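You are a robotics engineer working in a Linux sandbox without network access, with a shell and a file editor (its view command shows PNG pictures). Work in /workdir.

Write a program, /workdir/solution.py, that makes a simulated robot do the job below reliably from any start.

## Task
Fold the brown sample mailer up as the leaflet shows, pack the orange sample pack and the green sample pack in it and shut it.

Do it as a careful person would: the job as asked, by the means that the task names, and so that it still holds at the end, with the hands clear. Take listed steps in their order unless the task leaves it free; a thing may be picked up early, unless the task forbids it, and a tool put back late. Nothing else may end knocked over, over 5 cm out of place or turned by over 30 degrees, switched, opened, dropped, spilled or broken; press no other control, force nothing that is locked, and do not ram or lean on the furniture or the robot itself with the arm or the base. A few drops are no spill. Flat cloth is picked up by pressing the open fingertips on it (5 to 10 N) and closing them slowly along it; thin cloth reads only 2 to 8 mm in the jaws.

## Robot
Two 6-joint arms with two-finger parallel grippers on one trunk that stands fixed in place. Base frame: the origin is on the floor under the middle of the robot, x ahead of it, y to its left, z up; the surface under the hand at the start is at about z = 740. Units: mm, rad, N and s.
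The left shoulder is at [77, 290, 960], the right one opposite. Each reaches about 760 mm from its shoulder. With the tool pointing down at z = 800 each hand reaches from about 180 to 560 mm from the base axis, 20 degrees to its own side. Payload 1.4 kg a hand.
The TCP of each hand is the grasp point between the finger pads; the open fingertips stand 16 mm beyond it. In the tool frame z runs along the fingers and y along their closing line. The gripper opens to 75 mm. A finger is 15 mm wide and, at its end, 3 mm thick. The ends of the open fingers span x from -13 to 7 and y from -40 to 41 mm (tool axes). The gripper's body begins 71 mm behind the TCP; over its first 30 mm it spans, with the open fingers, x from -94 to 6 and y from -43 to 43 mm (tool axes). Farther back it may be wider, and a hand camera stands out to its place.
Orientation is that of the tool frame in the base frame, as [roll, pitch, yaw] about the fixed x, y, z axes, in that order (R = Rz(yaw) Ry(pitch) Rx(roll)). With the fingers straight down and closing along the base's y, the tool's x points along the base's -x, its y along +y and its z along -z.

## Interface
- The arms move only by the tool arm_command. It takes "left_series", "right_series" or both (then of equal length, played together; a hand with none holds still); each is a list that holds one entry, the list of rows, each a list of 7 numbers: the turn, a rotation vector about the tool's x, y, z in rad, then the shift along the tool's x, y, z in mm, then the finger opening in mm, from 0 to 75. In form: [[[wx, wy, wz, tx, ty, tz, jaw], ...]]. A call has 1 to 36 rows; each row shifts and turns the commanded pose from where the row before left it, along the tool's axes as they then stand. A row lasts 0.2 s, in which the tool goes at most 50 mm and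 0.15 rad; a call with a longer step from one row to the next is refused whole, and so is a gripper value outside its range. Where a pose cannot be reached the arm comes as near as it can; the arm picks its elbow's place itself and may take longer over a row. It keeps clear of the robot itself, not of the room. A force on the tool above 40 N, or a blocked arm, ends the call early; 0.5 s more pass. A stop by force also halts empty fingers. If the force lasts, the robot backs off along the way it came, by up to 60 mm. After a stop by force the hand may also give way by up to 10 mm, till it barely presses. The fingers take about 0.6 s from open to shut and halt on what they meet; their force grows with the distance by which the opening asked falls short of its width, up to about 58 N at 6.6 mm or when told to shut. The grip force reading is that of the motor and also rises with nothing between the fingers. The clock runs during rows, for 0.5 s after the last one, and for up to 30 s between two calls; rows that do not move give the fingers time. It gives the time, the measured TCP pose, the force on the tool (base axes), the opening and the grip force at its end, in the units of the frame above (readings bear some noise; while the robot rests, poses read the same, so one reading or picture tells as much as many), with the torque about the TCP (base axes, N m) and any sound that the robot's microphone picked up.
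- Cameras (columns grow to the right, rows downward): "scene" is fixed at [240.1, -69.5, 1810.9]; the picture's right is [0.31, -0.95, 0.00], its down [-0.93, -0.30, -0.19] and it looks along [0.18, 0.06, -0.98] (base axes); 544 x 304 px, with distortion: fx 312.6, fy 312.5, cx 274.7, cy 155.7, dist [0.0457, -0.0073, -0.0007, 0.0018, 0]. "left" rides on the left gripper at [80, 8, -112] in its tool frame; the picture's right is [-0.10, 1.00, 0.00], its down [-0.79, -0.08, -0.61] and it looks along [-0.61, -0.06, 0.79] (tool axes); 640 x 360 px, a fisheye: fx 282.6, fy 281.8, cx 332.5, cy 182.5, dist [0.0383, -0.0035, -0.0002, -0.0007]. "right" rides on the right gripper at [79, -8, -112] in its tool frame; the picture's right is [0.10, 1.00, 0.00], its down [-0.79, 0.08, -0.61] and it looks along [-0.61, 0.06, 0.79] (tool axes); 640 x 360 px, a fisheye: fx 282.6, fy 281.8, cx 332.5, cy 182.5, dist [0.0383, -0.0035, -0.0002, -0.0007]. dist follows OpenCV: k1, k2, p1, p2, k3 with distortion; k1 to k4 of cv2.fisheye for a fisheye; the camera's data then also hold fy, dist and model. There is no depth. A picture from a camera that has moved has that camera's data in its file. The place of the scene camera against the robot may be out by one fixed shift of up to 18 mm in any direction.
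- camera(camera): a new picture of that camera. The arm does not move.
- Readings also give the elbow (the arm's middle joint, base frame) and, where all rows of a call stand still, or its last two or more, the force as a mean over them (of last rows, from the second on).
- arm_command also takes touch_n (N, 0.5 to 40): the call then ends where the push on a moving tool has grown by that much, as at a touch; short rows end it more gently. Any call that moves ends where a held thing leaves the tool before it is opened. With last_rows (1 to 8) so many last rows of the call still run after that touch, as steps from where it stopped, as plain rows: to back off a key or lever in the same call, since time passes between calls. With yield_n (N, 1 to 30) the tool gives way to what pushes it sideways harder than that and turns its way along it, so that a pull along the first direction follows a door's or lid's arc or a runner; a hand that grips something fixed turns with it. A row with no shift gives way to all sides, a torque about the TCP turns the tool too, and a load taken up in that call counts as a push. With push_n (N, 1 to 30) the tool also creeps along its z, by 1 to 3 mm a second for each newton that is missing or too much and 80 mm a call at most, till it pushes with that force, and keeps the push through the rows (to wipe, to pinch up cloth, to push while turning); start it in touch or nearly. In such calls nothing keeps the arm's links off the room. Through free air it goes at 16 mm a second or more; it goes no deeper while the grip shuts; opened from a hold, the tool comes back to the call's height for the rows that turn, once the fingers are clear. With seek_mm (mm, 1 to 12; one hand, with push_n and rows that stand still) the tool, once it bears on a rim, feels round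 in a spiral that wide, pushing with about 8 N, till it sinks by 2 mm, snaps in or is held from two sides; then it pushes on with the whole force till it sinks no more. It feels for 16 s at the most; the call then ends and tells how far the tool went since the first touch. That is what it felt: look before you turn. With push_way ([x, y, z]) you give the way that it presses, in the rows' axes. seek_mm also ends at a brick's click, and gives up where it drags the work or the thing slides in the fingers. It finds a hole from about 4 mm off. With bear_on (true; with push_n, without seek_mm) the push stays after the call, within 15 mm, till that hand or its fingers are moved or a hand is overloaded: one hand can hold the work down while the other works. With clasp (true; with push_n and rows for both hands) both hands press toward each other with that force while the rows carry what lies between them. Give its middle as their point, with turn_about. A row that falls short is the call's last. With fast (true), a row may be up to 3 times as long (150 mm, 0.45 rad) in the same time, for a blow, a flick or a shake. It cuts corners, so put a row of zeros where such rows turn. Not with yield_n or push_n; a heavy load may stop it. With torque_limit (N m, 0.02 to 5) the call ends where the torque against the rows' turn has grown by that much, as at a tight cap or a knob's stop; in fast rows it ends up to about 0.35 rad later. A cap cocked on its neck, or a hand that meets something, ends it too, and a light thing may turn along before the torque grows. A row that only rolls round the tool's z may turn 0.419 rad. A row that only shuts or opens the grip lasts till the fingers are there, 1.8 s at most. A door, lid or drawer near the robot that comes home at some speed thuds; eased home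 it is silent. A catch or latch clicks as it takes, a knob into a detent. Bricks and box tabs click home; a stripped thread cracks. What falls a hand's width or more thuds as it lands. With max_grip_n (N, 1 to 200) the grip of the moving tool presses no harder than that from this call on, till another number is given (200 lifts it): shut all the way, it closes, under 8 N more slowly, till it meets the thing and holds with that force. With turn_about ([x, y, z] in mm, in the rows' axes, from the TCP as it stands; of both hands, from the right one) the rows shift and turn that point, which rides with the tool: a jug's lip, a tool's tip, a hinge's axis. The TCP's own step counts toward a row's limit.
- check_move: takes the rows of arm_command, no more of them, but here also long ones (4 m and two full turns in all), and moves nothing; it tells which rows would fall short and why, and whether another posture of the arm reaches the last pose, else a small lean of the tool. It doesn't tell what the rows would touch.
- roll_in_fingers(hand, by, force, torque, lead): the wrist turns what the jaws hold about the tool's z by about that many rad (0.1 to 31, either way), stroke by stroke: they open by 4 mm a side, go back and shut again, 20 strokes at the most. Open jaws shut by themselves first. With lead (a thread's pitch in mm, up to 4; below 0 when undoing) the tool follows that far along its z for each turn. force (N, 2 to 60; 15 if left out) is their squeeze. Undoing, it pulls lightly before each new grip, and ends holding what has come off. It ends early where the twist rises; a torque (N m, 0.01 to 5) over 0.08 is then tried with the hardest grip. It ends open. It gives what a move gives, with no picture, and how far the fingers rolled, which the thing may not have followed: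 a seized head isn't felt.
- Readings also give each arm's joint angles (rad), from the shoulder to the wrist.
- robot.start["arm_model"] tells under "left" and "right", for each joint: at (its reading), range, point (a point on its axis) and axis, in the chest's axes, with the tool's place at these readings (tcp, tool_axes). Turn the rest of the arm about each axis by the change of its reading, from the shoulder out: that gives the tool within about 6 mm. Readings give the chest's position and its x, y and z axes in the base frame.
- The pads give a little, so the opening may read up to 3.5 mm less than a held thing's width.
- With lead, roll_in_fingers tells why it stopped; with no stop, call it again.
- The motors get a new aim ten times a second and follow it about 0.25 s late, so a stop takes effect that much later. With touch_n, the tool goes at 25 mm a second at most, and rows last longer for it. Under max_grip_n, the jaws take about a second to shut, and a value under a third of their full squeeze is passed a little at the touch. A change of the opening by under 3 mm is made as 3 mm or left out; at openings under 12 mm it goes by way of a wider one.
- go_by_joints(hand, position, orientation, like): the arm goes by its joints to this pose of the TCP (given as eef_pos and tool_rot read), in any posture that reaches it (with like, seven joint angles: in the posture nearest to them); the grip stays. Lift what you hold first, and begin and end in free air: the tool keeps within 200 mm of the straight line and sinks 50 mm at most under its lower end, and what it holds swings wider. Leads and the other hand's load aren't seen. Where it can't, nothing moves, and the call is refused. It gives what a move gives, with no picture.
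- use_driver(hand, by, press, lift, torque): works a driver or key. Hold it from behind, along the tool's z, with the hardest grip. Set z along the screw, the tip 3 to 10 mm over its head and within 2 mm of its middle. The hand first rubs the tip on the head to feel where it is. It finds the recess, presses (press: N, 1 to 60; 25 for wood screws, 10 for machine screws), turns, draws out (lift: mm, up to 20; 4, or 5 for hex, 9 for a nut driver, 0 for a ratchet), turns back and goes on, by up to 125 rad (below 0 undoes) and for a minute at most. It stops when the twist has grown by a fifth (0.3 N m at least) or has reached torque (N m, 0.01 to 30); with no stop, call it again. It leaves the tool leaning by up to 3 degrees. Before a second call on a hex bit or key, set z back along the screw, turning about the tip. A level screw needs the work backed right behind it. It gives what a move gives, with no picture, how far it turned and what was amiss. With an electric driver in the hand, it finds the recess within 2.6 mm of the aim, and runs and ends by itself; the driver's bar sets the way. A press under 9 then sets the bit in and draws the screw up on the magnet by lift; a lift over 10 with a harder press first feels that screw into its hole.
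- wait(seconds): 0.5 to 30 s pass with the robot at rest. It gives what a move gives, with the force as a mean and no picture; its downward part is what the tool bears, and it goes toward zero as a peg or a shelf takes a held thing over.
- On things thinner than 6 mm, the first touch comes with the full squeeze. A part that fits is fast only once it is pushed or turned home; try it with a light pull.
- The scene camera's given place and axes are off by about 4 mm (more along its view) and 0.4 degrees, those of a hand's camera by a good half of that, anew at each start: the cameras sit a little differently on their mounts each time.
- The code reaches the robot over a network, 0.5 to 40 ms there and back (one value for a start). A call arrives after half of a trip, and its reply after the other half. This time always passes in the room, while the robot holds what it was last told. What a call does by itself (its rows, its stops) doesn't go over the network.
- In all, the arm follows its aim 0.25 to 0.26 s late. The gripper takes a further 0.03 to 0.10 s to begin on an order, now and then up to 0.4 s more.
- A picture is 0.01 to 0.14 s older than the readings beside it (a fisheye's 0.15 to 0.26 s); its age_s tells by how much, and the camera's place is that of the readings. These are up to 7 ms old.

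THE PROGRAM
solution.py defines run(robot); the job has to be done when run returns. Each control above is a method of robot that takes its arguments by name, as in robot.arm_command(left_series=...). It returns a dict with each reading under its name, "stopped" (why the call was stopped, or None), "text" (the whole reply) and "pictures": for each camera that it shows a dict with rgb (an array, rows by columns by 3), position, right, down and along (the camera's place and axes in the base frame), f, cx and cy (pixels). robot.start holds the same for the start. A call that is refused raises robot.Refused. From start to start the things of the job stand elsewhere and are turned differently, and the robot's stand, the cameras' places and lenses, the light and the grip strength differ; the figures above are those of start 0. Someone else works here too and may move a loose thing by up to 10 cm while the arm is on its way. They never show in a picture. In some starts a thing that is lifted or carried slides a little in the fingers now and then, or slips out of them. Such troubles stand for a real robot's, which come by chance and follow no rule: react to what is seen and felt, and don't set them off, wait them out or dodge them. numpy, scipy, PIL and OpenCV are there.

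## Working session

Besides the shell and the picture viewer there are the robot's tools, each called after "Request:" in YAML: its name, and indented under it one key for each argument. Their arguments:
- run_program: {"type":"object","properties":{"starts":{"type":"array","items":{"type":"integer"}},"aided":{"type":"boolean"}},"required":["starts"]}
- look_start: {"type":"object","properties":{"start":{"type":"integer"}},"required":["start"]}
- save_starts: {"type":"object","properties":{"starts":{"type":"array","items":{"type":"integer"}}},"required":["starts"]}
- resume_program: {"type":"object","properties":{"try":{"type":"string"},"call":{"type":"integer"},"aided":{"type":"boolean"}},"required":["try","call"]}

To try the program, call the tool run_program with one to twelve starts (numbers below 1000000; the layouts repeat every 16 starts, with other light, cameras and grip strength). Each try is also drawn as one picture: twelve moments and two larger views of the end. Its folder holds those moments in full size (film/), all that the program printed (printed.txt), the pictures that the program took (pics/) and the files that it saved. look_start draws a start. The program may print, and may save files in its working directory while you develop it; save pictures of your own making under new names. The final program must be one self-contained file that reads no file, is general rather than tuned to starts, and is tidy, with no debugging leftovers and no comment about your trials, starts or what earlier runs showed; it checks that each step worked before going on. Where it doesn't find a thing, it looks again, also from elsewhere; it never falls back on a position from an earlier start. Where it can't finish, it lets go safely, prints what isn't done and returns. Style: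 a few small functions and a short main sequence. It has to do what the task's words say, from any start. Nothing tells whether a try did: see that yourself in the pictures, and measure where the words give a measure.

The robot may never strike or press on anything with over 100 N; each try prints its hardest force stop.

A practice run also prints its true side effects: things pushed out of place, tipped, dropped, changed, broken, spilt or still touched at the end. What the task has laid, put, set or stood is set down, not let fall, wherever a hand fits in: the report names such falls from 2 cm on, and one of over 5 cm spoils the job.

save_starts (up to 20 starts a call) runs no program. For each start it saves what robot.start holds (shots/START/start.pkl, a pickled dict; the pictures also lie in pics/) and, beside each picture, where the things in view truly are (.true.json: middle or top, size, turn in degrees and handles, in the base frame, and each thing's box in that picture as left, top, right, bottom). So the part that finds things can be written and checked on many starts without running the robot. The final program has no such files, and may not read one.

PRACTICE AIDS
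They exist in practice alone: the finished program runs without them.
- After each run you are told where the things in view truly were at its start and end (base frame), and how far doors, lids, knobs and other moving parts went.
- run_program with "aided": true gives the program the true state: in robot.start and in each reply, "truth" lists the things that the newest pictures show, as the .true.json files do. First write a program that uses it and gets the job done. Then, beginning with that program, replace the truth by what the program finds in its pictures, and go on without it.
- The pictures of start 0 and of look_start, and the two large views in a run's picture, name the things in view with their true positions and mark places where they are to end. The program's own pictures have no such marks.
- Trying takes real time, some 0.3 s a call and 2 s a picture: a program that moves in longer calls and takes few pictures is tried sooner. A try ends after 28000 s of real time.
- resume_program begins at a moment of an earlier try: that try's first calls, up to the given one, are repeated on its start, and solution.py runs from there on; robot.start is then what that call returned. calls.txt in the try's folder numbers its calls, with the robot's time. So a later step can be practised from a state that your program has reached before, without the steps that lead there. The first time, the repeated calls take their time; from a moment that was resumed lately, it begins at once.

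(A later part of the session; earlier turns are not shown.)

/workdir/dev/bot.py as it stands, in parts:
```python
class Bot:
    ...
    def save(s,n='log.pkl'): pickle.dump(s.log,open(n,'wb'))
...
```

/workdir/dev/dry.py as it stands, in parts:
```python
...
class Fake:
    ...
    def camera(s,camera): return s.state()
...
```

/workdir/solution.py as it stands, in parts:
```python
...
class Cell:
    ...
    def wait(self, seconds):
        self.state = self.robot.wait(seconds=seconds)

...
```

Request:
run_program:
  starts: [1000,1001,1002,1003,1004,1005,1006,1007]

```text
start 1000: the program ran to its end; ended at 1013 s after 610 calls; force stops 0; side effects: none; picture: runs/131_start1000/film.png
truly, at the start (base frame, mm): brown sample mailer middle [374.0, 146.0, 741.0], turned -128.0 degrees; orange sample pack middle [479.0, 496.0, 749.0], turned 142.0 degrees; brown sample mailer inside top [377.0, 144.0, 743.0], turned -128.0 degrees; green sample pack middle [417.0, -227.0, 749.0], turned -145.0 degrees; brown sample mailer right inner wall middle [252.0, -12.0, 741.0], turned to 0.0 degrees (shut 90.0, open 0.0); brown sample mailer right wall top middle [273.0, 15.0, 741.0], turned to 0.0 degrees (shut 90.0, open 0.0); brown sample mailer right outer wall middle [295.0, 43.0, 741.0], turned to 0.0 degrees (shut 90.0, open 0.0); brown sample mailer right back ear middle [372.0, -7.0, 741.0], turned to 0.0 degrees (shut 90.0, open 0.0); brown sample mailer right front ear middle [226.0, 105.0, 741.0], turned to -0.0 degrees (shut 90.0, open 0.0); brown sample mailer right lid wing middle [454.0, -55.0, 741.0], turned to 0.0 degrees (shut 90.0, open 0.0); brown sample mailer back wall middle [448.0, 89.0, 741.0], turned to -0.0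 degrees (shut 90.0, open 0.0); brown sample mailer front wall middle [300.0, 202.0, 741.0], turned to 0.0 degrees (shut 90.0, open 0.0); brown sample mailer lid middle [520.0, 34.0, 741.0], turned to 0.0 degrees (shut 90.0, open 0.0); brown sample mailer tuck flap middle [590.0, -20.0, 741.0], turned to -0.0 degrees (shut 90.0, open 0.0); brown sample mailer left front ear middle [375.0, 299.0, 741.0], turned to -0.0 degrees (shut 90.0, open 0.0); brown sample mailer left back ear middle [521.0, 187.0, 741.0], turned to 0.0 degrees (shut 90.0, open 0.0)
truly, at the end (base frame, mm): brown sample mailer middle [378.0, 5.0, 741.0], turned -88.0 degrees; brown sample mailer left wall top middle [374.0, 100.0, 805.0], turned to 87.8 degrees (shut 90.0, open 0.0); brown sample mailer right wall top middle [381.0, -90.0, 805.0], turned to 89.1 degrees (shut 90.0, open 0.0); brown sample mailer left outer wall middle [374.0, 104.0, 773.0], turned to 89.6 degrees (shut 90.0, open 0.0); brown sample mailer left lid wing middle [375.0, 90.0, 779.0], turned to 94.7 degrees (shut 90.0, open 0.0); brown sample mailer left inner wall middle [374.0, 97.0, 774.0], turned to 91.6 degrees (shut 90.0, open 0.0); brown sample mailer right outer wall middle [381.0, -93.0, 773.0], turned to 89.6 degrees (shut 90.0, open 0.0); brown sample mailer right lid wing middle [381.0, -81.0, 779.0], turned to 91.2 degrees (shut 90.0, open 0.0); brown sample mailer right inner wall middle [381.0, -86.0, 774.0], turned to 90.3 degrees (shut 90.0, open 0.0); brown sample mailer lid middle [378.0, 5.0, 802.0], turned to 91.2 degrees (shut 90.0, open 0.0); brown sample mailer back wall middle [439.0, 7.0, 773.0], turned to 91.0 degrees (shut 90.0, open 0.0); brown sample mailer front wall middle [316.0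, 3.0, 773.0], turned to 89.3 degrees (shut 90.0, open 0.0)
truly, parts that move: brown sample mailer right inner wall turns from 90 (shut) to 0 (open) degrees: 0 at the start, 0 to 127.6 on the way, 90.3 at the end; brown sample mailer right wall top turns from 90 (shut) to 0 (open) degrees: 0 at the start, -0.3 to 90.6 on the way, 89.1 at the end; brown sample mailer right outer wall turns from 90 (shut) to 0 (open) degrees: 0 at the start, -0.1 to 90.5 on the way, 89.6 at the end; brown sample mailer right back ear turns from 90 (shut) to 0 (open) degrees: 0 at the start, -77.9 to 156.1 on the way, 89.6 at the end; brown sample mailer right front ear turns from 90 (shut) to 0 (open) degrees: -0 at the start, -53.3 to 156.6 on the way, 89.5 at the end; brown sample mailer right lid wing turns from 90 (shut) to 0 (open) degrees: 0 at the start, 0 to 154.6 on the way, 91.2 at the end; brown sample mailer back wall turns from 90 (shut) to 0 (open) degrees: -0 at the start, -0.4 to 161.2 on the way, 91 at the end; brown sample mailer front wall turns from 90 (shut) to 0 (open) degrees: 0 at the start, 0 to 153.3 on the way, 89.3 at the end
Done: find the blank
Done: move the orange pack aside
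Done: move the green pack aside
Done: lay the blank square
Done: turn up the left strip's end
Done: turn up the right strip's end
Done: raise the back wall
Done: raise the front wall
Done: fold the right ears in
Done: fold the left ears in
Done: square the end walls
Done: roll and lock the left wall
Done: roll and lock the right wall
Done: let the tray stand
Done: pack the orange pack
Done: pack the green pack
Done: bend the tuck flap
Done: bend the lid's wings
Done: shut the lid

start 1001: the program ran to its end; ended at 931 s after 544 calls; force stops 0; side effects: none; picture: runs/131_start1001/film.png
truly, at the start (base frame, mm): brown sample mailer middle [432.0, -1.0, 741.0], turned -107.0 degrees; orange sample pack middle [491.0, 312.0, 749.0], turned 59.0 degrees; brown sample mailer inside top [436.0, -2.0, 743.0], turned -107.0 degrees; green sample pack middle [498.0, -291.0, 749.0], turned 67.0 degrees; brown sample mailer right inner wall middle [375.0, -191.0, 741.0], turned to 0.0 degrees (shut 90.0, open 0.0); brown sample mailer right wall top middle [385.0, -159.0, 741.0], turned to 0.0 degrees (shut 90.0, open 0.0); brown sample mailer left front ear middle [380.0, 143.0, 741.0], turned to -0.0 degrees (shut 90.0, open 0.0); brown sample mailer right outer wall middle [395.0, -125.0, 741.0], turned to 0.0 degrees (shut 90.0, open 0.0); brown sample mailer left inner wall middle [490.0, 190.0, 741.0], turned to 0.0 degrees (shut 90.0, open 0.0); brown sample mailer right front ear middle [309.0, -91.0, 741.0], turned to -0.0 degrees (shut 90.0, open 0.0)
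truly, at the end (base frame, mm): brown sample mailer left wall top middle [373.0, 109.0, 805.0], turned to 87.3 degrees (shut 90.0, open 0.0); brown sample mailer right wall top middle [376.0, -81.0, 805.0], turned to 89.6 degrees (shut 90.0, open 0.0); brown sample mailer left outer wall middle [373.0, 113.0, 773.0], turned to 89.6 degrees (shut 90.0, open 0.0); brown sample mailer left lid wing middle [374.0, 100.0, 779.0], turned to 93.3 degrees (shut 90.0, open 0.0); brown sample mailer left inner wall middle [373.0, 106.0, 774.0], turned to 92.0 degrees (shut 90.0, open 0.0); brown sample mailer right outer wall middle [376.0, -84.0, 773.0], turned to 89.6 degrees (shut 90.0, open 0.0); brown sample mailer right lid wing middle [376.0, -73.0, 779.0], turned to 90.0 degrees (shut 90.0, open 0.0); brown sample mailer right inner wall middle [376.0, -77.0, 774.0], turned to 89.8 degrees (shut 90.0, open 0.0); brown sample mailer lid middle [375.0, 14.0, 802.0], turned to 91.2 degrees (shut 90.0, open 0.0); brown sample mailer back wall middle [435.0, 15.0, 773.0], turned to 91.1 degrees (shut 90.0, open 0.0); brown sample mailer front wall middle [313.0, 13.0, 773.0], turned to 89.3 degrees (shut 90.0, open 0.0)
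truly, parts that move: brown sample mailer right inner wall turns from 90 (shut) to 0 (open) degrees: 0 at the start, 0 to 124.1 on the way, 89.8 at the end; brown sample mailer right wall top turns from 90 (shut) to 0 (open) degrees: 0 at the start, -0.6 to 91.1 on the way, 89.6 at the end; brown sample mailer left front ear turns from 90 (shut) to 0 (open) degrees: -0 at the start, -55.5 to 154.2 on the way, 89.5 at the end; brown sample mailer right outer wall turns from 90 (shut) to 0 (open) degrees: 0 at the start, -0.1 to 90.5 on the way, 89.6 at the end; brown sample mailer left inner wall turns from 90 (shut) to 0 (open) degrees: 0 at the start, 0 to 127 on the way, 92 at the end; brown sample mailer right front ear turns from 90 (shut) to 0 (open) degrees: -0 at the start, -55.5 to 156.3 on the way, 89.5 at the end; brown sample mailer left wall top turns from 90 (shut) to 0 (open) degrees: 0 at the start, -0.5 to 90.3 on the way, 87.3 at the end; brown sample mailer right back ear turns from 90 (shut) to 0 (open) degrees: 0 at the start, -78.8 to 156.4 on the way, 89.5 at the end
Done: find the blank
Done: move the orange pack aside
Done: move the green pack aside
Done: lay the blank square
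Done: turn up the left strip's end
Done: turn up the right strip's end
Done: raise the back wall
Done: raise the front wall
Done: fold the right ears in
Done: fold the left ears in
Done: square the end walls
Done: roll and lock the left wall
Done: roll and lock the right wall
Done: let the tray stand
Done: pack the orange pack
Done: pack the green pack
Done: bend the tuck flap
Done: bend the lid's wings
Done: shut the lid

start 1002: the program ran to its end; ended at 976 s after 609 calls; force stops 3, the hardest at 40 N; side effects: none; picture: runs/131_start1002/film.png
truly, at the start (base frame, mm): brown sample mailer middle [391.0, 101.0, 741.0], turned -78.0 degrees; orange sample pack middle [413.0, 478.0, 749.0], turned 130.0 degrees; brown sample mailer inside top [394.0, 101.0, 743.0], turned -78.0 degrees; green sample pack middle [466.0, -183.0, 749.0], turned 16.0 degrees; brown sample mailer left front ear middle [275.0, 200.0, 741.0], turned to -0.0 degrees (shut 90.0, open 0.0); brown sample mailer left outer wall middle [362.0, 228.0, 741.0], turned to 0.0 degrees (shut 90.0, open 0.0); brown sample mailer left wall top middle [355.0, 262.0, 741.0], turned to 0.0 degrees (shut 90.0, open 0.0); brown sample mailer front wall middle [300.0, 81.0, 741.0], turned to 0.0 degrees (shut 90.0, open 0.0); brown sample mailer left inner wall middle [348.0, 295.0, 741.0], turned to 0.0 degrees (shut 90.0, open 0.0); brown sample mailer left back ear middle [454.0, 240.0, 741.0], turned to 0.0 degrees (shut 90.0, open 0.0); brown sample mailer back wall middle [481.0, 121.0, 741.0], turned to -0.0 degrees (shut 90.0, open 0.0); brown sample mailer right front ear middle [327.0, -39.0, 741.0], turned to -0.0 degrees (shut 90.0, open 0.0); brown sample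 mailer right outer wall middle [419.0, -26.0, 741.0], turned to 0.0 degrees (shut 90.0, open 0.0); brown sample mailer left lid wing middle [548.0, 248.0, 741.0], turned to 0.0 degrees (shut 90.0, open 0.0); brown sample mailer right inner wall middle [433.0, -94.0, 741.0], turned to 0.0 degrees (shut 90.0, open 0.0); brown sample mailer right wall top middle [426.0, -60.0, 741.0], turned to 0.0 degrees (shut 90.0, open 0.0)
truly, at the end (base frame, mm): brown sample mailer middle [406.0, 17.0, 741.0], turned -86.0 degrees; orange sample pack middle [374.0, 445.0, 749.0], turned -180.0 degrees; brown sample mailer inside top [410.0, 17.0, 743.0], turned -86.0 degrees; green sample pack middle [414.0, -378.0, 749.0], turned 1.0 degrees; brown sample mailer left inner wall middle [397.0, 139.0, 816.0], turned to 70.5 degrees (shut 90.0, open 0.0); brown sample mailer left lid wing middle [507.0, 135.0, 846.0], turned to 1.2 degrees (shut 90.0, open 0.0); brown sample mailer left wall top middle [396.0, 159.0, 791.0], turned to 15.9 degrees (shut 90.0, open 0.0); brown sample mailer right lid wing middle [523.0, -86.0, 846.0], turned to 0.0 degrees (shut 90.0, open 0.0); brown sample mailer right inner wall middle [420.0, -181.0, 751.0], turned to 17.2 degrees (shut 90.0, open 0.0); brown sample mailer left outer wall middle [397.0, 136.0, 765.0], turned to 46.9 degrees (shut 90.0, open 0.0); brown sample mailer left back ear middle [435.0, 115.0, 773.0], turned to 87.0 degrees (shut 90.0, open 0.0); brown sample mailer left front ear middle [366.0, 108.0, 771.0], turned to 92.4 degrees (shut 90.0, open 0.0); brown sample mailer right wall top middle [418.0, -148.0, 742.0], turned to -0.0 degrees (shut 90.0, open 0.0); brown sample mailer right front ear middle [379.0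, -80.0, 771.0], turned to 90.5 degrees (shut 90.0, open 0.0); brown sample mailer right back ear middle [448.0, -75.0, 773.0], turned to 91.3 degrees (shut 90.0, open 0.0); brown sample mailer right outer wall middle [415.0, -113.0, 742.0], turned to 0.1 degrees (shut 90.0, open 0.0)
truly, parts that move: brown sample mailer left front ear turns from 90 (shut) to 0 (open) degrees: -0 at the start, -60.8 to 157.7 on the way, 92.4 at the end; brown sample mailer left outer wall turns from 90 (shut) to 0 (open) degrees: 0 at the start, -0.1 to 90.4 on the way, 46.9 at the end; brown sample mailer left wall top turns from 90 (shut) to 0 (open) degrees: 0 at the start, -5.6 to 76.6 on the way, 15.9 at the end; brown sample mailer front wall turns from 90 (shut) to 0 (open) degrees: 0 at the start, 0 to 155.5 on the way, 90.8 at the end; brown sample mailer left inner wall turns from 90 (shut) to 0 (open) degrees: 0 at the start, -0.2 to 126 on the way, 70.5 at the end; brown sample mailer left back ear turns from 90 (shut) to 0 (open) degrees: 0 at the start, -78.9 to 155.2 on the way, 87 at the end; brown sample mailer back wall turns from 90 (shut) to 0 (open) degrees: -0 at the start, -0.4 to 161.6 on the way, 86.8 at the end; brown sample mailer right front ear turns from 90 (shut) to 0 (open) degrees: -0 at the start, -60.8 to 155.5 on the way, 90.5 at the end
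Done: find the blank
Done: move the orange pack aside
Done: move the green pack aside
Done: lay the blank square
Done: turn up the left strip's end
Done: turn up the right strip's end
Done: raise the back wall
Done: raise the front wall
Done: fold the right ears in
Done: fold the left ears in
Done: square the end walls
Trouble: a move was stopped: stopped in row 2 (right hand): the force on the tool passed its limit at 40 N (the readings are from after the stop); the commanded pose is now the measured one
Trouble: a move was stopped: stopped in row 19 (right hand): the force on the tool passed its limit at 40 N (the readings are from after the stop); the commanded pose is now the measured one
Trouble: a move was stopped: stopped in row 3 (left hand): the force on the tool passed its limit at 40 N (the readings are from after the stop); the commanded pose is now the measured one
Trouble: the inner wall does not go down
Not done: roll and lock the left wall; roll and lock the right wall; let the tray stand; pack the orange pack; pack the green pack; bend the tuck flap; bend the lid's wings; shut the lid

start 1003: the program ran to its end; ended at 944 s after 552 calls; force stops 0; side effects: none; picture: runs/131_start1003/film.png
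truly, at the start (base frame, mm): brown sample mailer middle [399.0, 15.0, 741.0], turned -73.0 degrees; orange sample pack middle [562.0, 434.0, 749.0], turned 109.0 degrees; brown sample mailer inside top [403.0, 16.0, 743.0], turned -73.0 degrees; green sample pack middle [445.0, -364.0, 749.0], turned -105.0 degrees; brown sample mailer right front ear middle [347.0, -129.0, 741.0], turned to -0.0 degrees (shut 90.0, open 0.0); brown sample mailer front wall middle [311.0, -12.0, 741.0], turned to 0.0 degrees (shut 90.0, open 0.0); brown sample mailer right outer wall middle [437.0, -110.0, 741.0], turned to 0.0 degrees (shut 90.0, open 0.0); brown sample mailer right wall top middle [447.0, -143.0, 741.0], turned to 0.0 degrees (shut 90.0, open 0.0); brown sample mailer left front ear middle [277.0, 106.0, 741.0], turned to -0.0 degrees (shut 90.0, open 0.0); brown sample mailer right inner wall middle [457.0, -176.0, 741.0], turned to 0.0 degrees (shut 90.0, open 0.0); brown sample mailer left inner wall middle [342.0, 205.0, 741.0], turned to 0.0 degrees (shut 90.0, open 0.0); brown sample mailer left outer wall middle [362.0, 139.0, 741.0], turned to 0.0 degrees (shut 90.0, open 0.0); brown sample mailer right back ear middle [522.0, -76.0, 741.0], turned to 0.0 degrees (shut 90.0, open 0.0); brown sample mailer back wall middle [489.0, 41.0, 741.0], turned to -0.0 degrees (shut 90.0, open 0.0); brown sample mailer left wall top middle [352.0, 173.0, 741.0], turned to 0.0 degrees (shut 90.0, open 0.0); brown sample mailer left back ear middle [452.0, 158.0, 741.0], turned to 0.0 degrees (shut 90.0, open 0.0)
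truly, at the end (base frame, mm): brown sample mailer middle [389.0, -1.0, 741.0], turned -90.0 degrees; brown sample mailer left wall top middle [389.0, 94.0, 805.0], turned to 88.0 degrees (shut 90.0, open 0.0); brown sample mailer right wall top middle [388.0, -96.0, 805.0], turned to 89.0 degrees (shut 90.0, open 0.0); brown sample mailer left outer wall middle [389.0, 98.0, 773.0], turned to 89.6 degrees (shut 90.0, open 0.0); brown sample mailer left lid wing middle [389.0, 84.0, 779.0], turned to 94.4 degrees (shut 90.0, open 0.0); brown sample mailer left inner wall middle [389.0, 91.0, 774.0], turned to 91.3 degrees (shut 90.0, open 0.0); brown sample mailer right outer wall middle [388.0, -99.0, 773.0], turned to 89.6 degrees (shut 90.0, open 0.0); brown sample mailer right lid wing middle [388.0, -87.0, 779.0], turned to 91.2 degrees (shut 90.0, open 0.0); brown sample mailer right inner wall middle [388.0, -92.0, 774.0], turned to 90.3 degrees (shut 90.0, open 0.0); brown sample mailer lid middle [389.0, -1.0, 802.0], turned to 91.1 degrees (shut 90.0, open 0.0); brown sample mailer back wall middle [449.0, -1.0, 773.0], turned to 91.1 degrees (shut 90.0, open 0.0); brown sample mailer front wall middle [327.0, 0.0, 773.0], turned to 89.2 degrees (shut 90.0, open 0.0)
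truly, parts that move: brown sample mailer right front ear turns from 90 (shut) to 0 (open) degrees: -0 at the start, -61.7 to 156.6 on the way, 89.5 at the end; brown sample mailer front wall turns from 90 (shut) to 0 (open) degrees: 0 at the start, 0 to 155.8 on the way, 89.2 at the end; brown sample mailer right outer wall turns from 90 (shut) to 0 (open) degrees: 0 at the start, -0.1 to 90.5 on the way, 89.6 at the end; brown sample mailer right wall top turns from 90 (shut) to 0 (open) degrees: 0 at the start, -0.6 to 90.8 on the way, 89 at the end; brown sample mailer left front ear turns from 90 (shut) to 0 (open) degrees: -0 at the start, -61.7 to 156.1 on the way, 89.5 at the end; brown sample mailer right inner wall turns from 90 (shut) to 0 (open) degrees: 0 at the start, -0.1 to 128.2 on the way, 90.3 at the end; brown sample mailer left inner wall turns from 90 (shut) to 0 (open) degrees: 0 at the start, -0.2 to 129.1 on the way, 91.3 at the end; brown sample mailer left outer wall turns from 90 (shut) to 0 (open) degrees: 0 at the start, -0.1 to 90.5 on the way, 89.6 at the end
Done: find the blank
Done: move the orange pack aside
Done: move the green pack aside
Done: lay the blank square
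Done: turn up the left strip's end
Done: turn up the right strip's end
Done: raise the back wall
Done: raise the front wall
Done: fold the right ears in
Done: fold the left ears in
Done: square the end walls
Done: roll and lock the left wall
Done: roll and lock the right wall
Done: let the tray stand
Done: pack the orange pack
Done: pack the green pack
Done: bend the tuck flap
Done: bend the lid's wings
Done: shut the lid

start 1004: the program ran to its end; ended at 944 s after 548 calls; force stops 0; side effects: none; picture: runs/131_start1004/film.png
truly, at the start (base frame, mm): brown sample mailer middle [395.0, 174.0, 741.0], turned -104.0 degrees; orange sample pack middle [400.0, 529.0, 749.0], turned -176.0 degrees; brown sample mailer inside top [399.0, 173.0, 743.0], turned -104.0 degrees; green sample pack middle [424.0, -245.0, 749.0], turned 32.0 degrees; brown sample mailer left front ear middle [336.0, 315.0, 741.0], turned to -0.0 degrees (shut 90.0, open 0.0); brown sample mailer front wall middle [305.0, 196.0, 741.0], turned to 0.0 degrees (shut 90.0, open 0.0); brown sample mailer left outer wall middle [427.0, 300.0, 741.0], turned to 0.0 degrees (shut 90.0, open 0.0); brown sample mailer left wall top middle [435.0, 334.0, 741.0], turned to 0.0 degrees (shut 90.0, open 0.0); brown sample mailer left inner wall middle [444.0, 367.0, 741.0], turned to 0.0 degrees (shut 90.0, open 0.0); brown sample mailer right front ear middle [276.0, 77.0, 741.0], turned to -0.0 degrees (shut 90.0, open 0.0); brown sample mailer left back ear middle [514.0, 270.0, 741.0], turned to 0.0 degrees (shut 90.0, open 0.0); brown sample mailer back wall middle [485.0, 151.0, 741.0], turned to -0.0 degrees (shut 90.0, open 0.0); brown sample mailer right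 outer wall middle [363.0, 48.0, 741.0], turned to 0.0 degrees (shut 90.0, open 0.0); brown sample mailer right wall top middle [355.0, 14.0, 741.0], turned to 0.0 degrees (shut 90.0, open 0.0); brown sample mailer right back ear middle [454.0, 33.0, 741.0], turned to 0.0 degrees (shut 90.0, open 0.0); brown sample mailer right inner wall middle [346.0, -19.0, 741.0], turned to 0.0 degrees (shut 90.0, open 0.0)
truly, at the end (base frame, mm): brown sample mailer left wall top middle [376.0, 99.0, 805.0], turned to 87.7 degrees (shut 90.0, open 0.0); brown sample mailer right wall top middle [378.0, -91.0, 805.0], turned to 89.0 degrees (shut 90.0, open 0.0); brown sample mailer left outer wall middle [376.0, 103.0, 773.0], turned to 89.6 degrees (shut 90.0, open 0.0); brown sample mailer left lid wing middle [377.0, 90.0, 779.0], turned to 93.6 degrees (shut 90.0, open 0.0); brown sample mailer left inner wall middle [377.0, 96.0, 774.0], turned to 91.6 degrees (shut 90.0, open 0.0); brown sample mailer right outer wall middle [378.0, -94.0, 773.0], turned to 89.6 degrees (shut 90.0, open 0.0); brown sample mailer right lid wing middle [378.0, -83.0, 779.0], turned to 89.1 degrees (shut 90.0, open 0.0); brown sample mailer right inner wall middle [378.0, -87.0, 774.0], turned to 90.3 degrees (shut 90.0, open 0.0); brown sample mailer lid middle [378.0, 4.0, 802.0], turned to 91.1 degrees (shut 90.0, open 0.0); brown sample mailer back wall middle [438.0, 5.0, 773.0], turned to 91.1 degrees (shut 90.0, open 0.0); brown sample mailer front wall middle [315.0, 4.0, 773.0], turned to 89.3 degrees (shut 90.0, open 0.0)
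truly, parts that move: brown sample mailer left front ear turns from 90 (shut) to 0 (open) degrees: -0 at the start, -38.2 to 156.6 on the way, 89.5 at the end; brown sample mailer front wall turns from 90 (shut) to 0 (open) degrees: 0 at the start, 0 to 149.3 on the way, 89.3 at the end; brown sample mailer left outer wall turns from 90 (shut) to 0 (open) degrees: 0 at the start, -0.1 to 90.5 on the way, 89.6 at the end; brown sample mailer left wall top turns from 90 (shut) to 0 (open) degrees: 0 at the start, -1.5 to 90.6 on the way, 87.7 at the end; brown sample mailer left inner wall turns from 90 (shut) to 0 (open) degrees: 0 at the start, 0 to 130.2 on the way, 91.6 at the end; brown sample mailer right front ear turns from 90 (shut) to 0 (open) degrees: -0 at the start, -38.2 to 155.7 on the way, 89.5 at the end; brown sample mailer left back ear turns from 90 (shut) to 0 (open) degrees: 0 at the start, -78.4 to 155.4 on the way, 89.5 at the end; brown sample mailer back wall turns from 90 (shut) to 0 (open) degrees: -0 at the start, -0.4 to 161.3 on the way, 91.1 at the end
Done: find the blank
Done: move the orange pack aside
Done: move the green pack aside
Done: lay the blank square
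Done: turn up the left strip's end
Done: turn up the right strip's end
Done: raise the back wall
Done: raise the front wall
Done: fold the right ears in
Done: fold the left ears in
Done: square the end walls
Done: roll and lock the left wall
Done: roll and lock the right wall
Done: let the tray stand
Done: pack the orange pack
Done: pack the green pack
Done: bend the tuck flap
Done: bend the lid's wings
Done: shut the lid

start 1005: the program ran to its end; ended at 987 s after 561 calls; force stops 0; side effects: none; picture: runs/131_start1005/film.png
truly, at the start (base frame, mm): brown sample mailer middle [425.0, 74.0, 741.0], turned -127.0 degrees; orange sample pack middle [496.0, 451.0, 749.0], turned 141.0 degrees; brown sample mailer inside top [428.0, 72.0, 743.0], turned -127.0 degrees; green sample pack middle [478.0, -289.0, 749.0], turned 107.0 degrees; brown sample mailer right inner wall middle [304.0, -84.0, 741.0], turned to 0.0 degrees (shut 90.0, open 0.0); brown sample mailer right wall top middle [325.0, -57.0, 741.0], turned to 0.0 degrees (shut 90.0, open 0.0); brown sample mailer right outer wall middle [346.0, -29.0, 741.0], turned to 0.0 degrees (shut 90.0, open 0.0); brown sample mailer right front ear middle [278.0, 33.0, 741.0], turned to -0.0 degrees (shut 90.0, open 0.0); brown sample mailer front wall middle [351.0, 131.0, 741.0], turned to 0.0 degrees (shut 90.0, open 0.0); brown sample mailer right back ear middle [423.0, -79.0, 741.0], turned to 0.0 degrees (shut 90.0, open 0.0); brown sample mailer left front ear middle [426.0, 227.0, 741.0], turned to -0.0 degrees (shut 90.0, open 0.0); brown sample mailer left outer wall middle [504.0, 178.0, 741.0], turned to 0.0 degrees (shut 90.0, open 0.0); brown sample mailer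 right lid wing middle [505.0, -126.0, 741.0], turned to 0.0 degrees (shut 90.0, open 0.0); brown sample mailer back wall middle [499.0, 18.0, 741.0], turned to -0.0 degrees (shut 90.0, open 0.0); brown sample mailer left wall top middle [525.0, 205.0, 741.0], turned to 0.0 degrees (shut 90.0, open 0.0); brown sample mailer left inner wall middle [546.0, 233.0, 741.0], turned to 0.0 degrees (shut 90.0, open 0.0)
truly, at the end (base frame, mm): brown sample mailer left wall top middle [386.0, 106.0, 805.0], turned to 87.8 degrees (shut 90.0, open 0.0); brown sample mailer right wall top middle [388.0, -84.0, 805.0], turned to 89.1 degrees (shut 90.0, open 0.0); brown sample mailer left outer wall middle [386.0, 109.0, 773.0], turned to 89.6 degrees (shut 90.0, open 0.0); brown sample mailer left lid wing middle [387.0, 96.0, 779.0], turned to 94.8 degrees (shut 90.0, open 0.0); brown sample mailer left inner wall middle [386.0, 102.0, 774.0], turned to 91.6 degrees (shut 90.0, open 0.0); brown sample mailer right outer wall middle [388.0, -88.0, 773.0], turned to 89.6 degrees (shut 90.0, open 0.0); brown sample mailer right lid wing middle [388.0, -76.0, 779.0], turned to 90.7 degrees (shut 90.0, open 0.0); brown sample mailer right inner wall middle [387.0, -80.0, 774.0], turned to 90.2 degrees (shut 90.0, open 0.0); brown sample mailer lid middle [387.0, 11.0, 802.0], turned to 91.1 degrees (shut 90.0, open 0.0); brown sample mailer back wall middle [448.0, 11.0, 773.0], turned to 91.1 degrees (shut 90.0, open 0.0); brown sample mailer front wall middle [325.0, 10.0, 773.0], turned to 89.2 degrees (shut 90.0, open 0.0)
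truly, parts that move: brown sample mailer right inner wall turns from 90 (shut) to 0 (open) degrees: 0 at the start, -0.2 to 127.6 on the way, 90.2 at the end; brown sample mailer right wall top turns from 90 (shut) to 0 (open) degrees: 0 at the start, -0.5 to 90.8 on the way, 89.1 at the end; brown sample mailer right outer wall turns from 90 (shut) to 0 (open) degrees: 0 at the start, -0.1 to 90.5 on the way, 89.6 at the end; brown sample mailer right front ear turns from 90 (shut) to 0 (open) degrees: -0 at the start, -62.9 to 157.8 on the way, 89.5 at the end; brown sample mailer front wall turns from 90 (shut) to 0 (open) degrees: 0 at the start, 0 to 156.3 on the way, 89.2 at the end; brown sample mailer right back ear turns from 90 (shut) to 0 (open) degrees: 0 at the start, -78.6 to 158.6 on the way, 89.5 at the end; brown sample mailer left front ear turns from 90 (shut) to 0 (open) degrees: -0 at the start, -62.9 to 157.3 on the way, 89.5 at the end; brown sample mailer left outer wall turns from 90 (shut) to 0 (open) degrees: 0 at the start, -0.1 to 90.5 on the way, 89.6 at the end
Done: find the blank
Done: move the orange pack aside
Done: move the green pack aside
Done: lay the blank square
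Done: turn up the left strip's end
Done: turn up the right strip's end
Done: raise the back wall
Done: raise the front wall
Done: fold the right ears in
Done: fold the left ears in
Done: square the end walls
Done: roll and lock the left wall
Done: roll and lock the right wall
Done: let the tray stand
Done: pack the orange pack
Done: pack the green pack
Done: bend the tuck flap
Done: bend the lid's wings
Done: shut the lid

start 1006: the program ran to its end; ended at 1045 s after 612 calls; force stops 0; side effects: none; picture: runs/131_start1006/film.png
truly, at the start (base frame, mm): brown sample mailer middle [376.0, -46.0, 741.0], turned -94.0 degrees; orange sample pack middle [389.0, 332.0, 749.0], turned -132.0 degrees; brown sample mailer inside top [380.0, -47.0, 743.0], turned -94.0 degrees; green sample pack middle [453.0, -280.0, 749.0], turned -113.0 degrees; brown sample mailer left inner wall middle [391.0, 152.0, 741.0], turned to 0.0 degrees (shut 90.0, open 0.0); brown sample mailer left wall top middle [389.0, 118.0, 741.0], turned to 0.0 degrees (shut 90.0, open 0.0); brown sample mailer left outer wall middle [386.0, 83.0, 741.0], turned to 0.0 degrees (shut 90.0, open 0.0); brown sample mailer left front ear middle [294.0, 83.0, 741.0], turned to -0.0 degrees (shut 90.0, open 0.0); brown sample mailer left back ear middle [477.0, 69.0, 741.0], turned to 0.0 degrees (shut 90.0, open 0.0); brown sample mailer front wall middle [283.0, -39.0, 741.0], turned to 0.0 degrees (shut 90.0, open 0.0); brown sample mailer left lid wing middle [569.0, 50.0, 741.0], turned to 0.0 degrees (shut 90.0, open 0.0); brown sample mailer back wall middle [469.0, -54.0, 741.0], turned to -0.0 degrees (shut 90.0, open 0.0); brown sample mailer right inner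 wall middle [361.0, -245.0, 741.0], turned to 0.0 degrees (shut 90.0, open 0.0); brown sample mailer lid middle [560.0, -60.0, 741.0], turned to -0.0 degrees (shut 90.0, open 0.0); brown sample mailer right wall top middle [363.0, -211.0, 741.0], turned to 0.0 degrees (shut 90.0, open 0.0); brown sample mailer right front ear middle [275.0, -161.0, 741.0], turned to -0.0 degrees (shut 90.0, open 0.0)
truly, at the end (base frame, mm): brown sample mailer middle [376.0, 10.0, 741.0], turned -90.0 degrees; brown sample mailer left wall top middle [376.0, 105.0, 805.0], turned to 86.6 degrees (shut 90.0, open 0.0); brown sample mailer right wall top middle [376.0, -85.0, 805.0], turned to 88.7 degrees (shut 90.0, open 0.0); brown sample mailer left outer wall middle [376.0, 108.0, 773.0], turned to 89.6 degrees (shut 90.0, open 0.0); brown sample mailer left lid wing middle [376.0, 95.0, 779.0], turned to 94.9 degrees (shut 90.0, open 0.0); brown sample mailer left inner wall middle [376.0, 101.0, 774.0], turned to 92.8 degrees (shut 90.0, open 0.0); brown sample mailer right outer wall middle [376.0, -89.0, 773.0], turned to 89.6 degrees (shut 90.0, open 0.0); brown sample mailer right lid wing middle [376.0, -78.0, 779.0], turned to 89.4 degrees (shut 90.0, open 0.0); brown sample mailer right inner wall middle [376.0, -82.0, 774.0], turned to 90.7 degrees (shut 90.0, open 0.0); brown sample mailer lid middle [376.0, 10.0, 802.0], turned to 91.1 degrees (shut 90.0, open 0.0); brown sample mailer back wall middle [437.0, 10.0, 773.0], turned to 91.1 degrees (shut 90.0, open 0.0); brown sample mailer front wall middle [314.0, 10.0, 773.0], turned to 89.2 degrees (shut 90.0, open 0.0)
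truly, parts that move: brown sample mailer left inner wall turns from 90 (shut) to 0 (open) degrees: 0 at the start, -0.1 to 124.8 on the way, 92.8 at the end; brown sample mailer left wall top turns from 90 (shut) to 0 (open) degrees: 0 at the start, -0.6 to 90.7 on the way, 86.6 at the end; brown sample mailer left outer wall turns from 90 (shut) to 0 (open) degrees: 0 at the start, -0.1 to 90.5 on the way, 89.6 at the end; brown sample mailer left front ear turns from 90 (shut) to 0 (open) degrees: -0 at the start, -57.6 to 157.2 on the way, 89.5 at the end; brown sample mailer left back ear turns from 90 (shut) to 0 (open) degrees: 0 at the start, -78.9 to 153.9 on the way, 89.5 at the end; brown sample mailer front wall turns from 90 (shut) to 0 (open) degrees: 0 at the start, 0 to 154.8 on the way, 89.2 at the end; brown sample mailer left lid wing turns from 90 (shut) to 0 (open) degrees: 0 at the start, 0 to 159.3 on the way, 94.9 at the end; brown sample mailer back wall turns from 90 (shut) to 0 (open) degrees: -0 at the start, -1.1 to 161.5 on the way, 91.1 at the end
Done: find the blank
Done: move the orange pack aside
Done: move the green pack aside
Done: lay the blank square
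Done: turn up the left strip's end
Done: turn up the right strip's end
Done: raise the back wall
Done: raise the front wall
Done: fold the right ears in
Done: fold the left ears in
Done: square the end walls
Done: roll and lock the left wall
Done: roll and lock the right wall
Done: let the tray stand
Done: pack the orange pack
Done: pack the green pack
Done: bend the tuck flap
Done: bend the lid's wings
Done: shut the lid

start 1007: the program ran to its end; ended at 967 s after 560 calls; force stops 0; side effects: none; picture: runs/131_start1007/film.png
truly, at the start (base frame, mm): brown sample mailer middle [391.0, 94.0, 741.0], turned -107.0 degrees; orange sample pack middle [458.0, 483.0, 749.0], turned 11.0 degrees; brown sample mailer inside top [394.0, 92.0, 743.0], turned -107.0 degrees; green sample pack middle [363.0, -279.0, 749.0], turned 155.0 degrees; brown sample mailer left front ear middle [340.0, 238.0, 741.0], turned to -0.0 degrees (shut 90.0, open 0.0); brown sample mailer right front ear middle [266.0, 4.0, 741.0], turned to -0.0 degrees (shut 90.0, open 0.0); brown sample mailer right wall top middle [341.0, -64.0, 741.0], turned to 0.0 degrees (shut 90.0, open 0.0); brown sample mailer right inner wall middle [331.0, -96.0, 741.0], turned to 0.0 degrees (shut 90.0, open 0.0); brown sample mailer right outer wall middle [352.0, -30.0, 741.0], turned to 0.0 degrees (shut 90.0, open 0.0); brown sample mailer left outer wall middle [430.0, 218.0, 741.0], turned to 0.0 degrees (shut 90.0, open 0.0); brown sample mailer front wall middle [302.0, 121.0, 741.0], turned to 0.0 degrees (shut 90.0, open 0.0); brown sample mailer left wall top middle [440.0, 251.0, 741.0], turned to 0.0 degrees (shut 90.0, open 0.0); brown sample mailer left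 inner wall middle [450.0, 283.0, 741.0], turned to 0.0 degrees (shut 90.0, open 0.0); brown sample mailer right back ear middle [441.0, -51.0, 741.0], turned to 0.0 degrees (shut 90.0, open 0.0); brown sample mailer left back ear middle [515.0, 183.0, 741.0], turned to 0.0 degrees (shut 90.0, open 0.0); brown sample mailer back wall middle [480.0, 66.0, 741.0], turned to -0.0 degrees (shut 90.0, open 0.0)
truly, at the end (base frame, mm): brown sample mailer left wall top middle [382.0, 96.0, 805.0], turned to 86.6 degrees (shut 90.0, open 0.0); brown sample mailer right wall top middle [381.0, -95.0, 805.0], turned to 89.0 degrees (shut 90.0, open 0.0); brown sample mailer left outer wall middle [382.0, 99.0, 773.0], turned to 89.6 degrees (shut 90.0, open 0.0); brown sample mailer left lid wing middle [382.0, 86.0, 779.0], turned to 93.9 degrees (shut 90.0, open 0.0); brown sample mailer left inner wall middle [382.0, 92.0, 774.0], turned to 92.7 degrees (shut 90.0, open 0.0); brown sample mailer right outer wall middle [381.0, -98.0, 773.0], turned to 89.6 degrees (shut 90.0, open 0.0); brown sample mailer right lid wing middle [382.0, -87.0, 779.0], turned to 89.7 degrees (shut 90.0, open 0.0); brown sample mailer right inner wall middle [381.0, -91.0, 774.0], turned to 90.3 degrees (shut 90.0, open 0.0); brown sample mailer lid middle [382.0, 0.0, 802.0], turned to 91.1 degrees (shut 90.0, open 0.0); brown sample mailer back wall middle [442.0, 0.0, 773.0], turned to 91.1 degrees (shut 90.0, open 0.0); brown sample mailer front wall middle [320.0, 1.0, 773.0], turned to 89.3 degrees (shut 90.0, open 0.0)
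truly, parts that move: brown sample mailer left front ear turns from 90 (shut) to 0 (open) degrees: -0 at the start, -53.5 to 156.2 on the way, 89.5 at the end; brown sample mailer right front ear turns from 90 (shut) to 0 (open) degrees: -0 at the start, -53.5 to 156 on the way, 89.5 at the end; brown sample mailer right wall top turns from 90 (shut) to 0 (open) degrees: 0 at the start, -1.3 to 90.7 on the way, 89 at the end; brown sample mailer right inner wall turns from 90 (shut) to 0 (open) degrees: 0 at the start, 0 to 123.3 on the way, 90.3 at the end; brown sample mailer right outer wall turns from 90 (shut) to 0 (open) degrees: 0 at the start, -0.1 to 90.4 on the way, 89.6 at the end; brown sample mailer left outer wall turns from 90 (shut) to 0 (open) degrees: 0 at the start, -0.1 to 90.5 on the way, 89.6 at the end; brown sample mailer front wall turns from 90 (shut) to 0 (open) degrees: 0 at the start, 0 to 153.4 on the way, 89.3 at the end; brown sample mailer left wall top turns from 90 (shut) to 0 (open) degrees: 0 at the start, -0.8 to 90.8 on the way, 86.6 at the end
Done: find the blank
Done: move the orange pack aside
Done: move the green pack aside
Done: lay the blank square
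Done: turn up the left strip's end
Done: turn up the right strip's end
Done: raise the back wall
Done: raise the front wall
Done: fold the right ears in
Done: fold the left ears in
Done: square the end walls
Done: roll and lock the left wall
Done: roll and lock the right wall
Done: let the tray stand
Done: pack the orange pack
Done: pack the green pack
Done: bend the tuck flap
Done: bend the lid's wings
Done: shut the lid
```

```bash
cd /workdir; ls runs/131_start1002/film; sed -n '330,610p' runs/131_start1002/calls.txt | awk '{c=($3=="camera")?"C":(($3=="wait")?"W":""); if(c=="C"&&l=="C"){}else printf "%s%s:%.1f ", c,$1,$2-t; t=$2; l=c}'
```

```text
00_0s.png
01_79s.png
02_128s.png
03_225s.png
04_307s.png
05_447s.png
06_495s.png
07_587s.png
08_671s.png
09_793s.png
10_928s.png
11_976s.png
330:523.9 331:2.4 332:6.0 333:0.0 334:0.0 335:4.7 336:3.1 337:2.8 338:7.2 339:5.5 340:2.8 341:6.6 342:0.0 343:0.0 344:4.6 345:3.3 346:1.8 347:1.5 348:1.5 349:2.3 350:6.6 351:0.0 352:0.0 353:4.9 354:2.4 355:2.6 356:1.0 357:0.9 358:0.9 359:0.9 360:1.4 361:2.5 362:5.8 363:0.1 364:0.0 365:4.4 366:2.3 367:2.6 368:0.7 369:0.9 370:1.1 371:0.9 372:0.9 373:1.6 374:2.5 375:5.8 376:0.0 377:0.0 378:1.4 379:0.0 380:0.0 381:4.0 382:1.4 383:1.1 384:0.9 385:1.0 386:0.9 387:0.9 388:1.1 389:4.0 390:5.6 391:1.3 392:1.8 393:1.2 394:1.1 395:1.1 396:1.0 397:1.2 398:1.5 399:4.8 400:1.2 401:1.5 402:2.3 403:1.2 404:0.0 405:0.0 406:0.0 407:3.3 408:1.7 409:1.2 410:1.1 411:0.0 412:0.0 413:4.7 414:4.2 415:1.2 416:1.5 417:5.0 418:1.1 419:1.6 420:2.3 421:1.2 422:0.0 423:0.0 424:0.0 425:3.6 426:1.7 427:1.1 428:1.2 429:0.0 430:0.0 431:4.6 432:5.0 433:1.4 434:1.1 435:1.1 436:1.0 437:2.3 438:1.3 439:1.7 440:1.1 441:1.1 442:1.2 443:1.1 444:1.1 445:1.1 446:1.1 447:1.2 448:2.3 449:1.3 450:1.2 451:1.1 452:1.1 453:1.1 454:1.2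 455:1.1 456:1.1 457:1.1 458:2.4 459:1.3 460:1.1 461:1.2 462:1.1 463:1.1 464:1.2 465:1.3 466:2.3 467:1.3 468:1.2 469:1.1 470:1.4 471:2.4 472:1.3 473:1.1 474:1.2 475:1.1 476:1.1 477:1.2 478:1.4 479:2.3 480:1.4 481:1.1 482:1.1 483:1.1 484:1.2 485:1.1 486:1.1 487:2.4 488:1.4 489:1.1 490:1.1 491:1.2 492:1.1 493:1.4 494:2.4 495:1.3 496:1.1 497:1.2 498:1.6 499:1.1 500:1.1 501:1.5 502:2.3 503:1.3 504:1.2 505:1.6 506:1.1 507:1.2 508:1.1 509:1.4 510:2.4 511:1.3 512:1.1 513:1.2 514:1.6 515:1.1 516:1.1 517:1.2 518:1.4 519:2.4 520:1.3 521:1.1 522:1.1 523:1.2 524:1.1 525:1.1 526:1.1 527:1.0 528:2.3 529:1.4 530:1.1 531:1.1 532:1.1 533:1.2 534:1.1 535:1.1 536:0.9 537:2.4 538:1.3 539:1.1 540:1.2 541:1.1 542:1.1 543:1.2 544:1.1 545:0.9 546:2.3 547:1.4 548:1.1 549:1.1 550:1.2 551:1.1 552:1.1 553:1.1 554:1.0 555:2.3 556:1.3 557:1.2 558:1.1 559:1.6 560:1.7 561:1.1 562:1.7 563:1.2 564:1.1 565:2.3 566:1.4 567:1.1 568:1.1 569:1.1 570:1.2 571:1.1 572:1.1 573:1.6 574:2.2 575:2.2 576:1.8 577:2.7 578:2.5 579:1.0 580:3.9 581:1.2 582:1.5 583:2.4 584:1.1 585:0.0 586:0.0 587:0.1 588:3.6 589:1.7 590:1.2 591:1.1 592:0.0 593:0.0 594:4.2 595:1.4 596:1.1 597:1.0 598:0.9 599:0.9 600:0.9 601:1.2 602:3.9 603:4.6 604:1.8 605:1.5 606:5.4 607:1.6 608:1.5 609:2.5 
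```

View /workdir/runs/131_start1002/film.png

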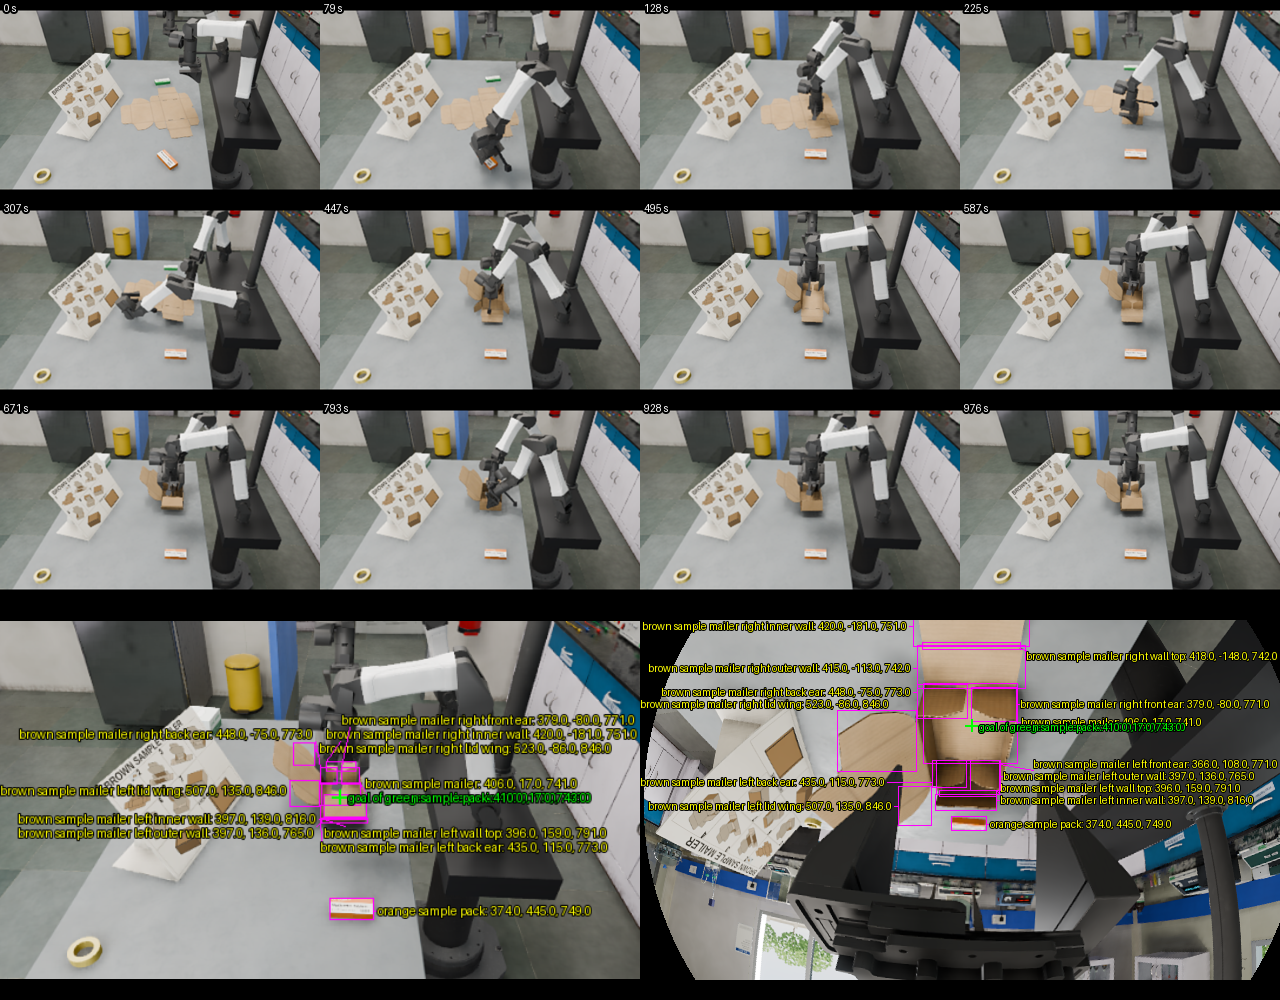

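```bash
cd /workdir && cat > dev/peek.py <<'EOF'
def run(robot):
    s=robot.start
    print({k:v for k,v in s.items() if k.startswith(('left_','right_')) and 'elbow' not in k and 'joint' not in k})
    for c in('left','right','scene'): robot.camera(camera=c)
    print(robot.wait(seconds=1)['right_wrist_force'])
EOF
cp dev/peek.py solution.py
```

```text
(no output)
```

Request:
resume_program:
  try: "131_start1002"
  call: 394
  aided: true

```text
start 1002: the program ran to its end; ended at 663 s after 4 calls; force stops 0; side effects: sample mailer is still touched; sample mailer left side is still touched; sample mailer left inner is still touched; sample mailer left roll is still touched; picture: runs/132_start1002/film.png
truly, at the start (base frame, mm): brown sample mailer middle [391.0, 101.0, 741.0], turned -78.0 degrees; orange sample pack middle [413.0, 478.0, 749.0], turned 130.0 degrees; brown sample mailer inside top [394.0, 101.0, 743.0], turned -78.0 degrees; green sample pack middle [466.0, -183.0, 749.0], turned 16.0 degrees; brown sample mailer left front ear middle [275.0, 200.0, 741.0], turned to -0.0 degrees (shut 90.0, open 0.0); brown sample mailer left outer wall middle [362.0, 228.0, 741.0], turned to 0.0 degrees (shut 90.0, open 0.0); brown sample mailer left wall top middle [355.0, 262.0, 741.0], turned to 0.0 degrees (shut 90.0, open 0.0); brown sample mailer front wall middle [300.0, 81.0, 741.0], turned to 0.0 degrees (shut 90.0, open 0.0); brown sample mailer left inner wall middle [348.0, 295.0, 741.0], turned to 0.0 degrees (shut 90.0, open 0.0); brown sample mailer left back ear middle [454.0, 240.0, 741.0], turned to 0.0 degrees (shut 90.0, open 0.0); brown sample mailer back wall middle [481.0, 121.0, 741.0], turned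 to -0.0 degrees (shut 90.0, open 0.0); brown sample mailer right front ear middle [327.0, -39.0, 741.0], turned to -0.0 degrees (shut 90.0, open 0.0); brown sample mailer right outer wall middle [419.0, -26.0, 741.0], turned to 0.0 degrees (shut 90.0, open 0.0); brown sample mailer left lid wing middle [548.0, 248.0, 741.0], turned to 0.0 degrees (shut 90.0, open 0.0); brown sample mailer right inner wall middle [433.0, -94.0, 741.0], turned to 0.0 degrees (shut 90.0, open 0.0); brown sample mailer right wall top middle [426.0, -60.0, 741.0], turned to 0.0 degrees (shut 90.0, open 0.0)
truly, at the end (base frame, mm): brown sample mailer middle [395.0, 5.0, 741.0], turned -90.0 degrees; orange sample pack middle [374.0, 445.0, 749.0], turned -180.0 degrees; brown sample mailer left inner wall middle [396.0, 91.0, 776.0], turned to 93.2 degrees (shut 90.0, open 0.0); brown sample mailer left outer wall middle [396.0, 103.0, 773.0], turned to 89.8 degrees (shut 90.0, open 0.0); brown sample mailer left wall top middle [396.0, 100.0, 805.0], turned to 76.3 degrees (shut 90.0, open 0.0); brown sample mailer left front ear middle [361.0, 99.0, 772.0], turned to 90.5 degrees (shut 90.0, open 0.0); brown sample mailer right front ear middle [361.0, -90.0, 772.0], turned to 91.2 degrees (shut 90.0, open 0.0); brown sample mailer right back ear middle [429.0, -89.0, 772.0], turned to 91.9 degrees (shut 90.0, open 0.0); brown sample mailer front wall middle [333.0, 5.0, 773.0], turned to 89.2 degrees (shut 90.0, open 0.0); brown sample mailer back wall middle [457.0, 5.0, 773.0], turned to 89.9 degrees (shut 90.0, open 0.0); brown sample mailer right outer wall middle [395.0, -125.0, 742.0], turned to 0.0 degrees (shut 90.0, open 0.0); brown sample mailer left lid wing middle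 [499.0, 115.0, 849.0], turned to 1.3 degrees (shut 90.0, open 0.0); brown sample mailer lid middle [498.0, 4.0, 848.0], turned to -43.2 degrees (shut 90.0, open 0.0); brown sample mailer right lid wing middle [498.0, -106.0, 849.0], turned to 0.0 degrees (shut 90.0, open 0.0); brown sample mailer right inner wall middle [395.0, -193.0, 751.0], turned to 17.2 degrees (shut 90.0, open 0.0); brown sample mailer tuck flap middle [559.0, 4.0, 912.0], turned to -1.3 degrees (shut 90.0, open 0.0)
truly, parts that move: brown sample mailer left front ear turns from 90 (shut) to 0 (open) degrees: -0 at the start, -60.8 to 157.7 on the way, 90.5 at the end; brown sample mailer left outer wall turns from 90 (shut) to 0 (open) degrees: 0 at the start, -0.1 to 90.4 on the way, 89.8 at the end; brown sample mailer left wall top turns from 90 (shut) to 0 (open) degrees: 0 at the start, -0.6 to 76.3 on the way, 76.3 at the end; brown sample mailer front wall turns from 90 (shut) to 0 (open) degrees: 0 at the start, 0 to 155.5 on the way, 89.2 at the end; brown sample mailer left inner wall turns from 90 (shut) to 0 (open) degrees: 0 at the start, -0.2 to 123.9 on the way, 93.2 at the end; brown sample mailer left back ear turns from 90 (shut) to 0 (open) degrees: 0 at the start, -78.9 to 155.2 on the way, 90.5 at the end; brown sample mailer back wall turns from 90 (shut) to 0 (open) degrees: -0 at the start, -0.4 to 161.6 on the way, 89.9 at the end; brown sample mailer right front ear turns from 90 (shut) to 0 (open) degrees: -0 at the start, -60.8 to 155.5 on the way, 91.2 at the end
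{'left_eef_pos': [409.4, 87.8, 776.6], 'left_tool_rot': [3.108, 0.885, 3.121], 'left_wrist_force': [-6.4, 2.4, 18.2], 'left_mean force': [-6.76, 2.13, 18.34], 'left_ft_torque': [-0.03, 0.7, -0.12], 'left_finger_gap': 19.4, 'left_grasp_force': 1.4, 'right_eef_pos': [386.5, -26.9, 758.1], 'right_tool_rot': [-3.126, 0.529, -1.648], 'right_wrist_force': [0.4, -0.5, 21.2], 'right_mean force': [0.4, 0.13, 20.97], 'right_ft_torque': [0.06, 0.06, -0.04], 'right_finger_gap': 0.0, 'right_grasp_force': 37.1}
[-0.2, -0.5, 20.5]
```

```bash
cd /workdir && python3 - <<'EOF'
import glob
from PIL import Image
P=sorted(glob.glob('runs/132_start1002/pics/*.png'))[-3:]; print(P)
F=sorted(glob.glob('runs/132_start1002/film/*.png'))[-1]; print(F,Image.open(F).size)
W=Image.new('RGB',(1280,720))
for i,p in enumerate(P+[F]):
    im=Image.open(p); W.paste(im,(640*(i%2),360*(i//2)))
W.save('v/a.png')
EOF
```

```text
['runs/132_start1002/pics/444_left.png', 'runs/132_start1002/pics/445_right.png', 'runs/132_start1002/pics/446_scene.png']
runs/132_start1002/film/11_663s.png (640, 400)
```

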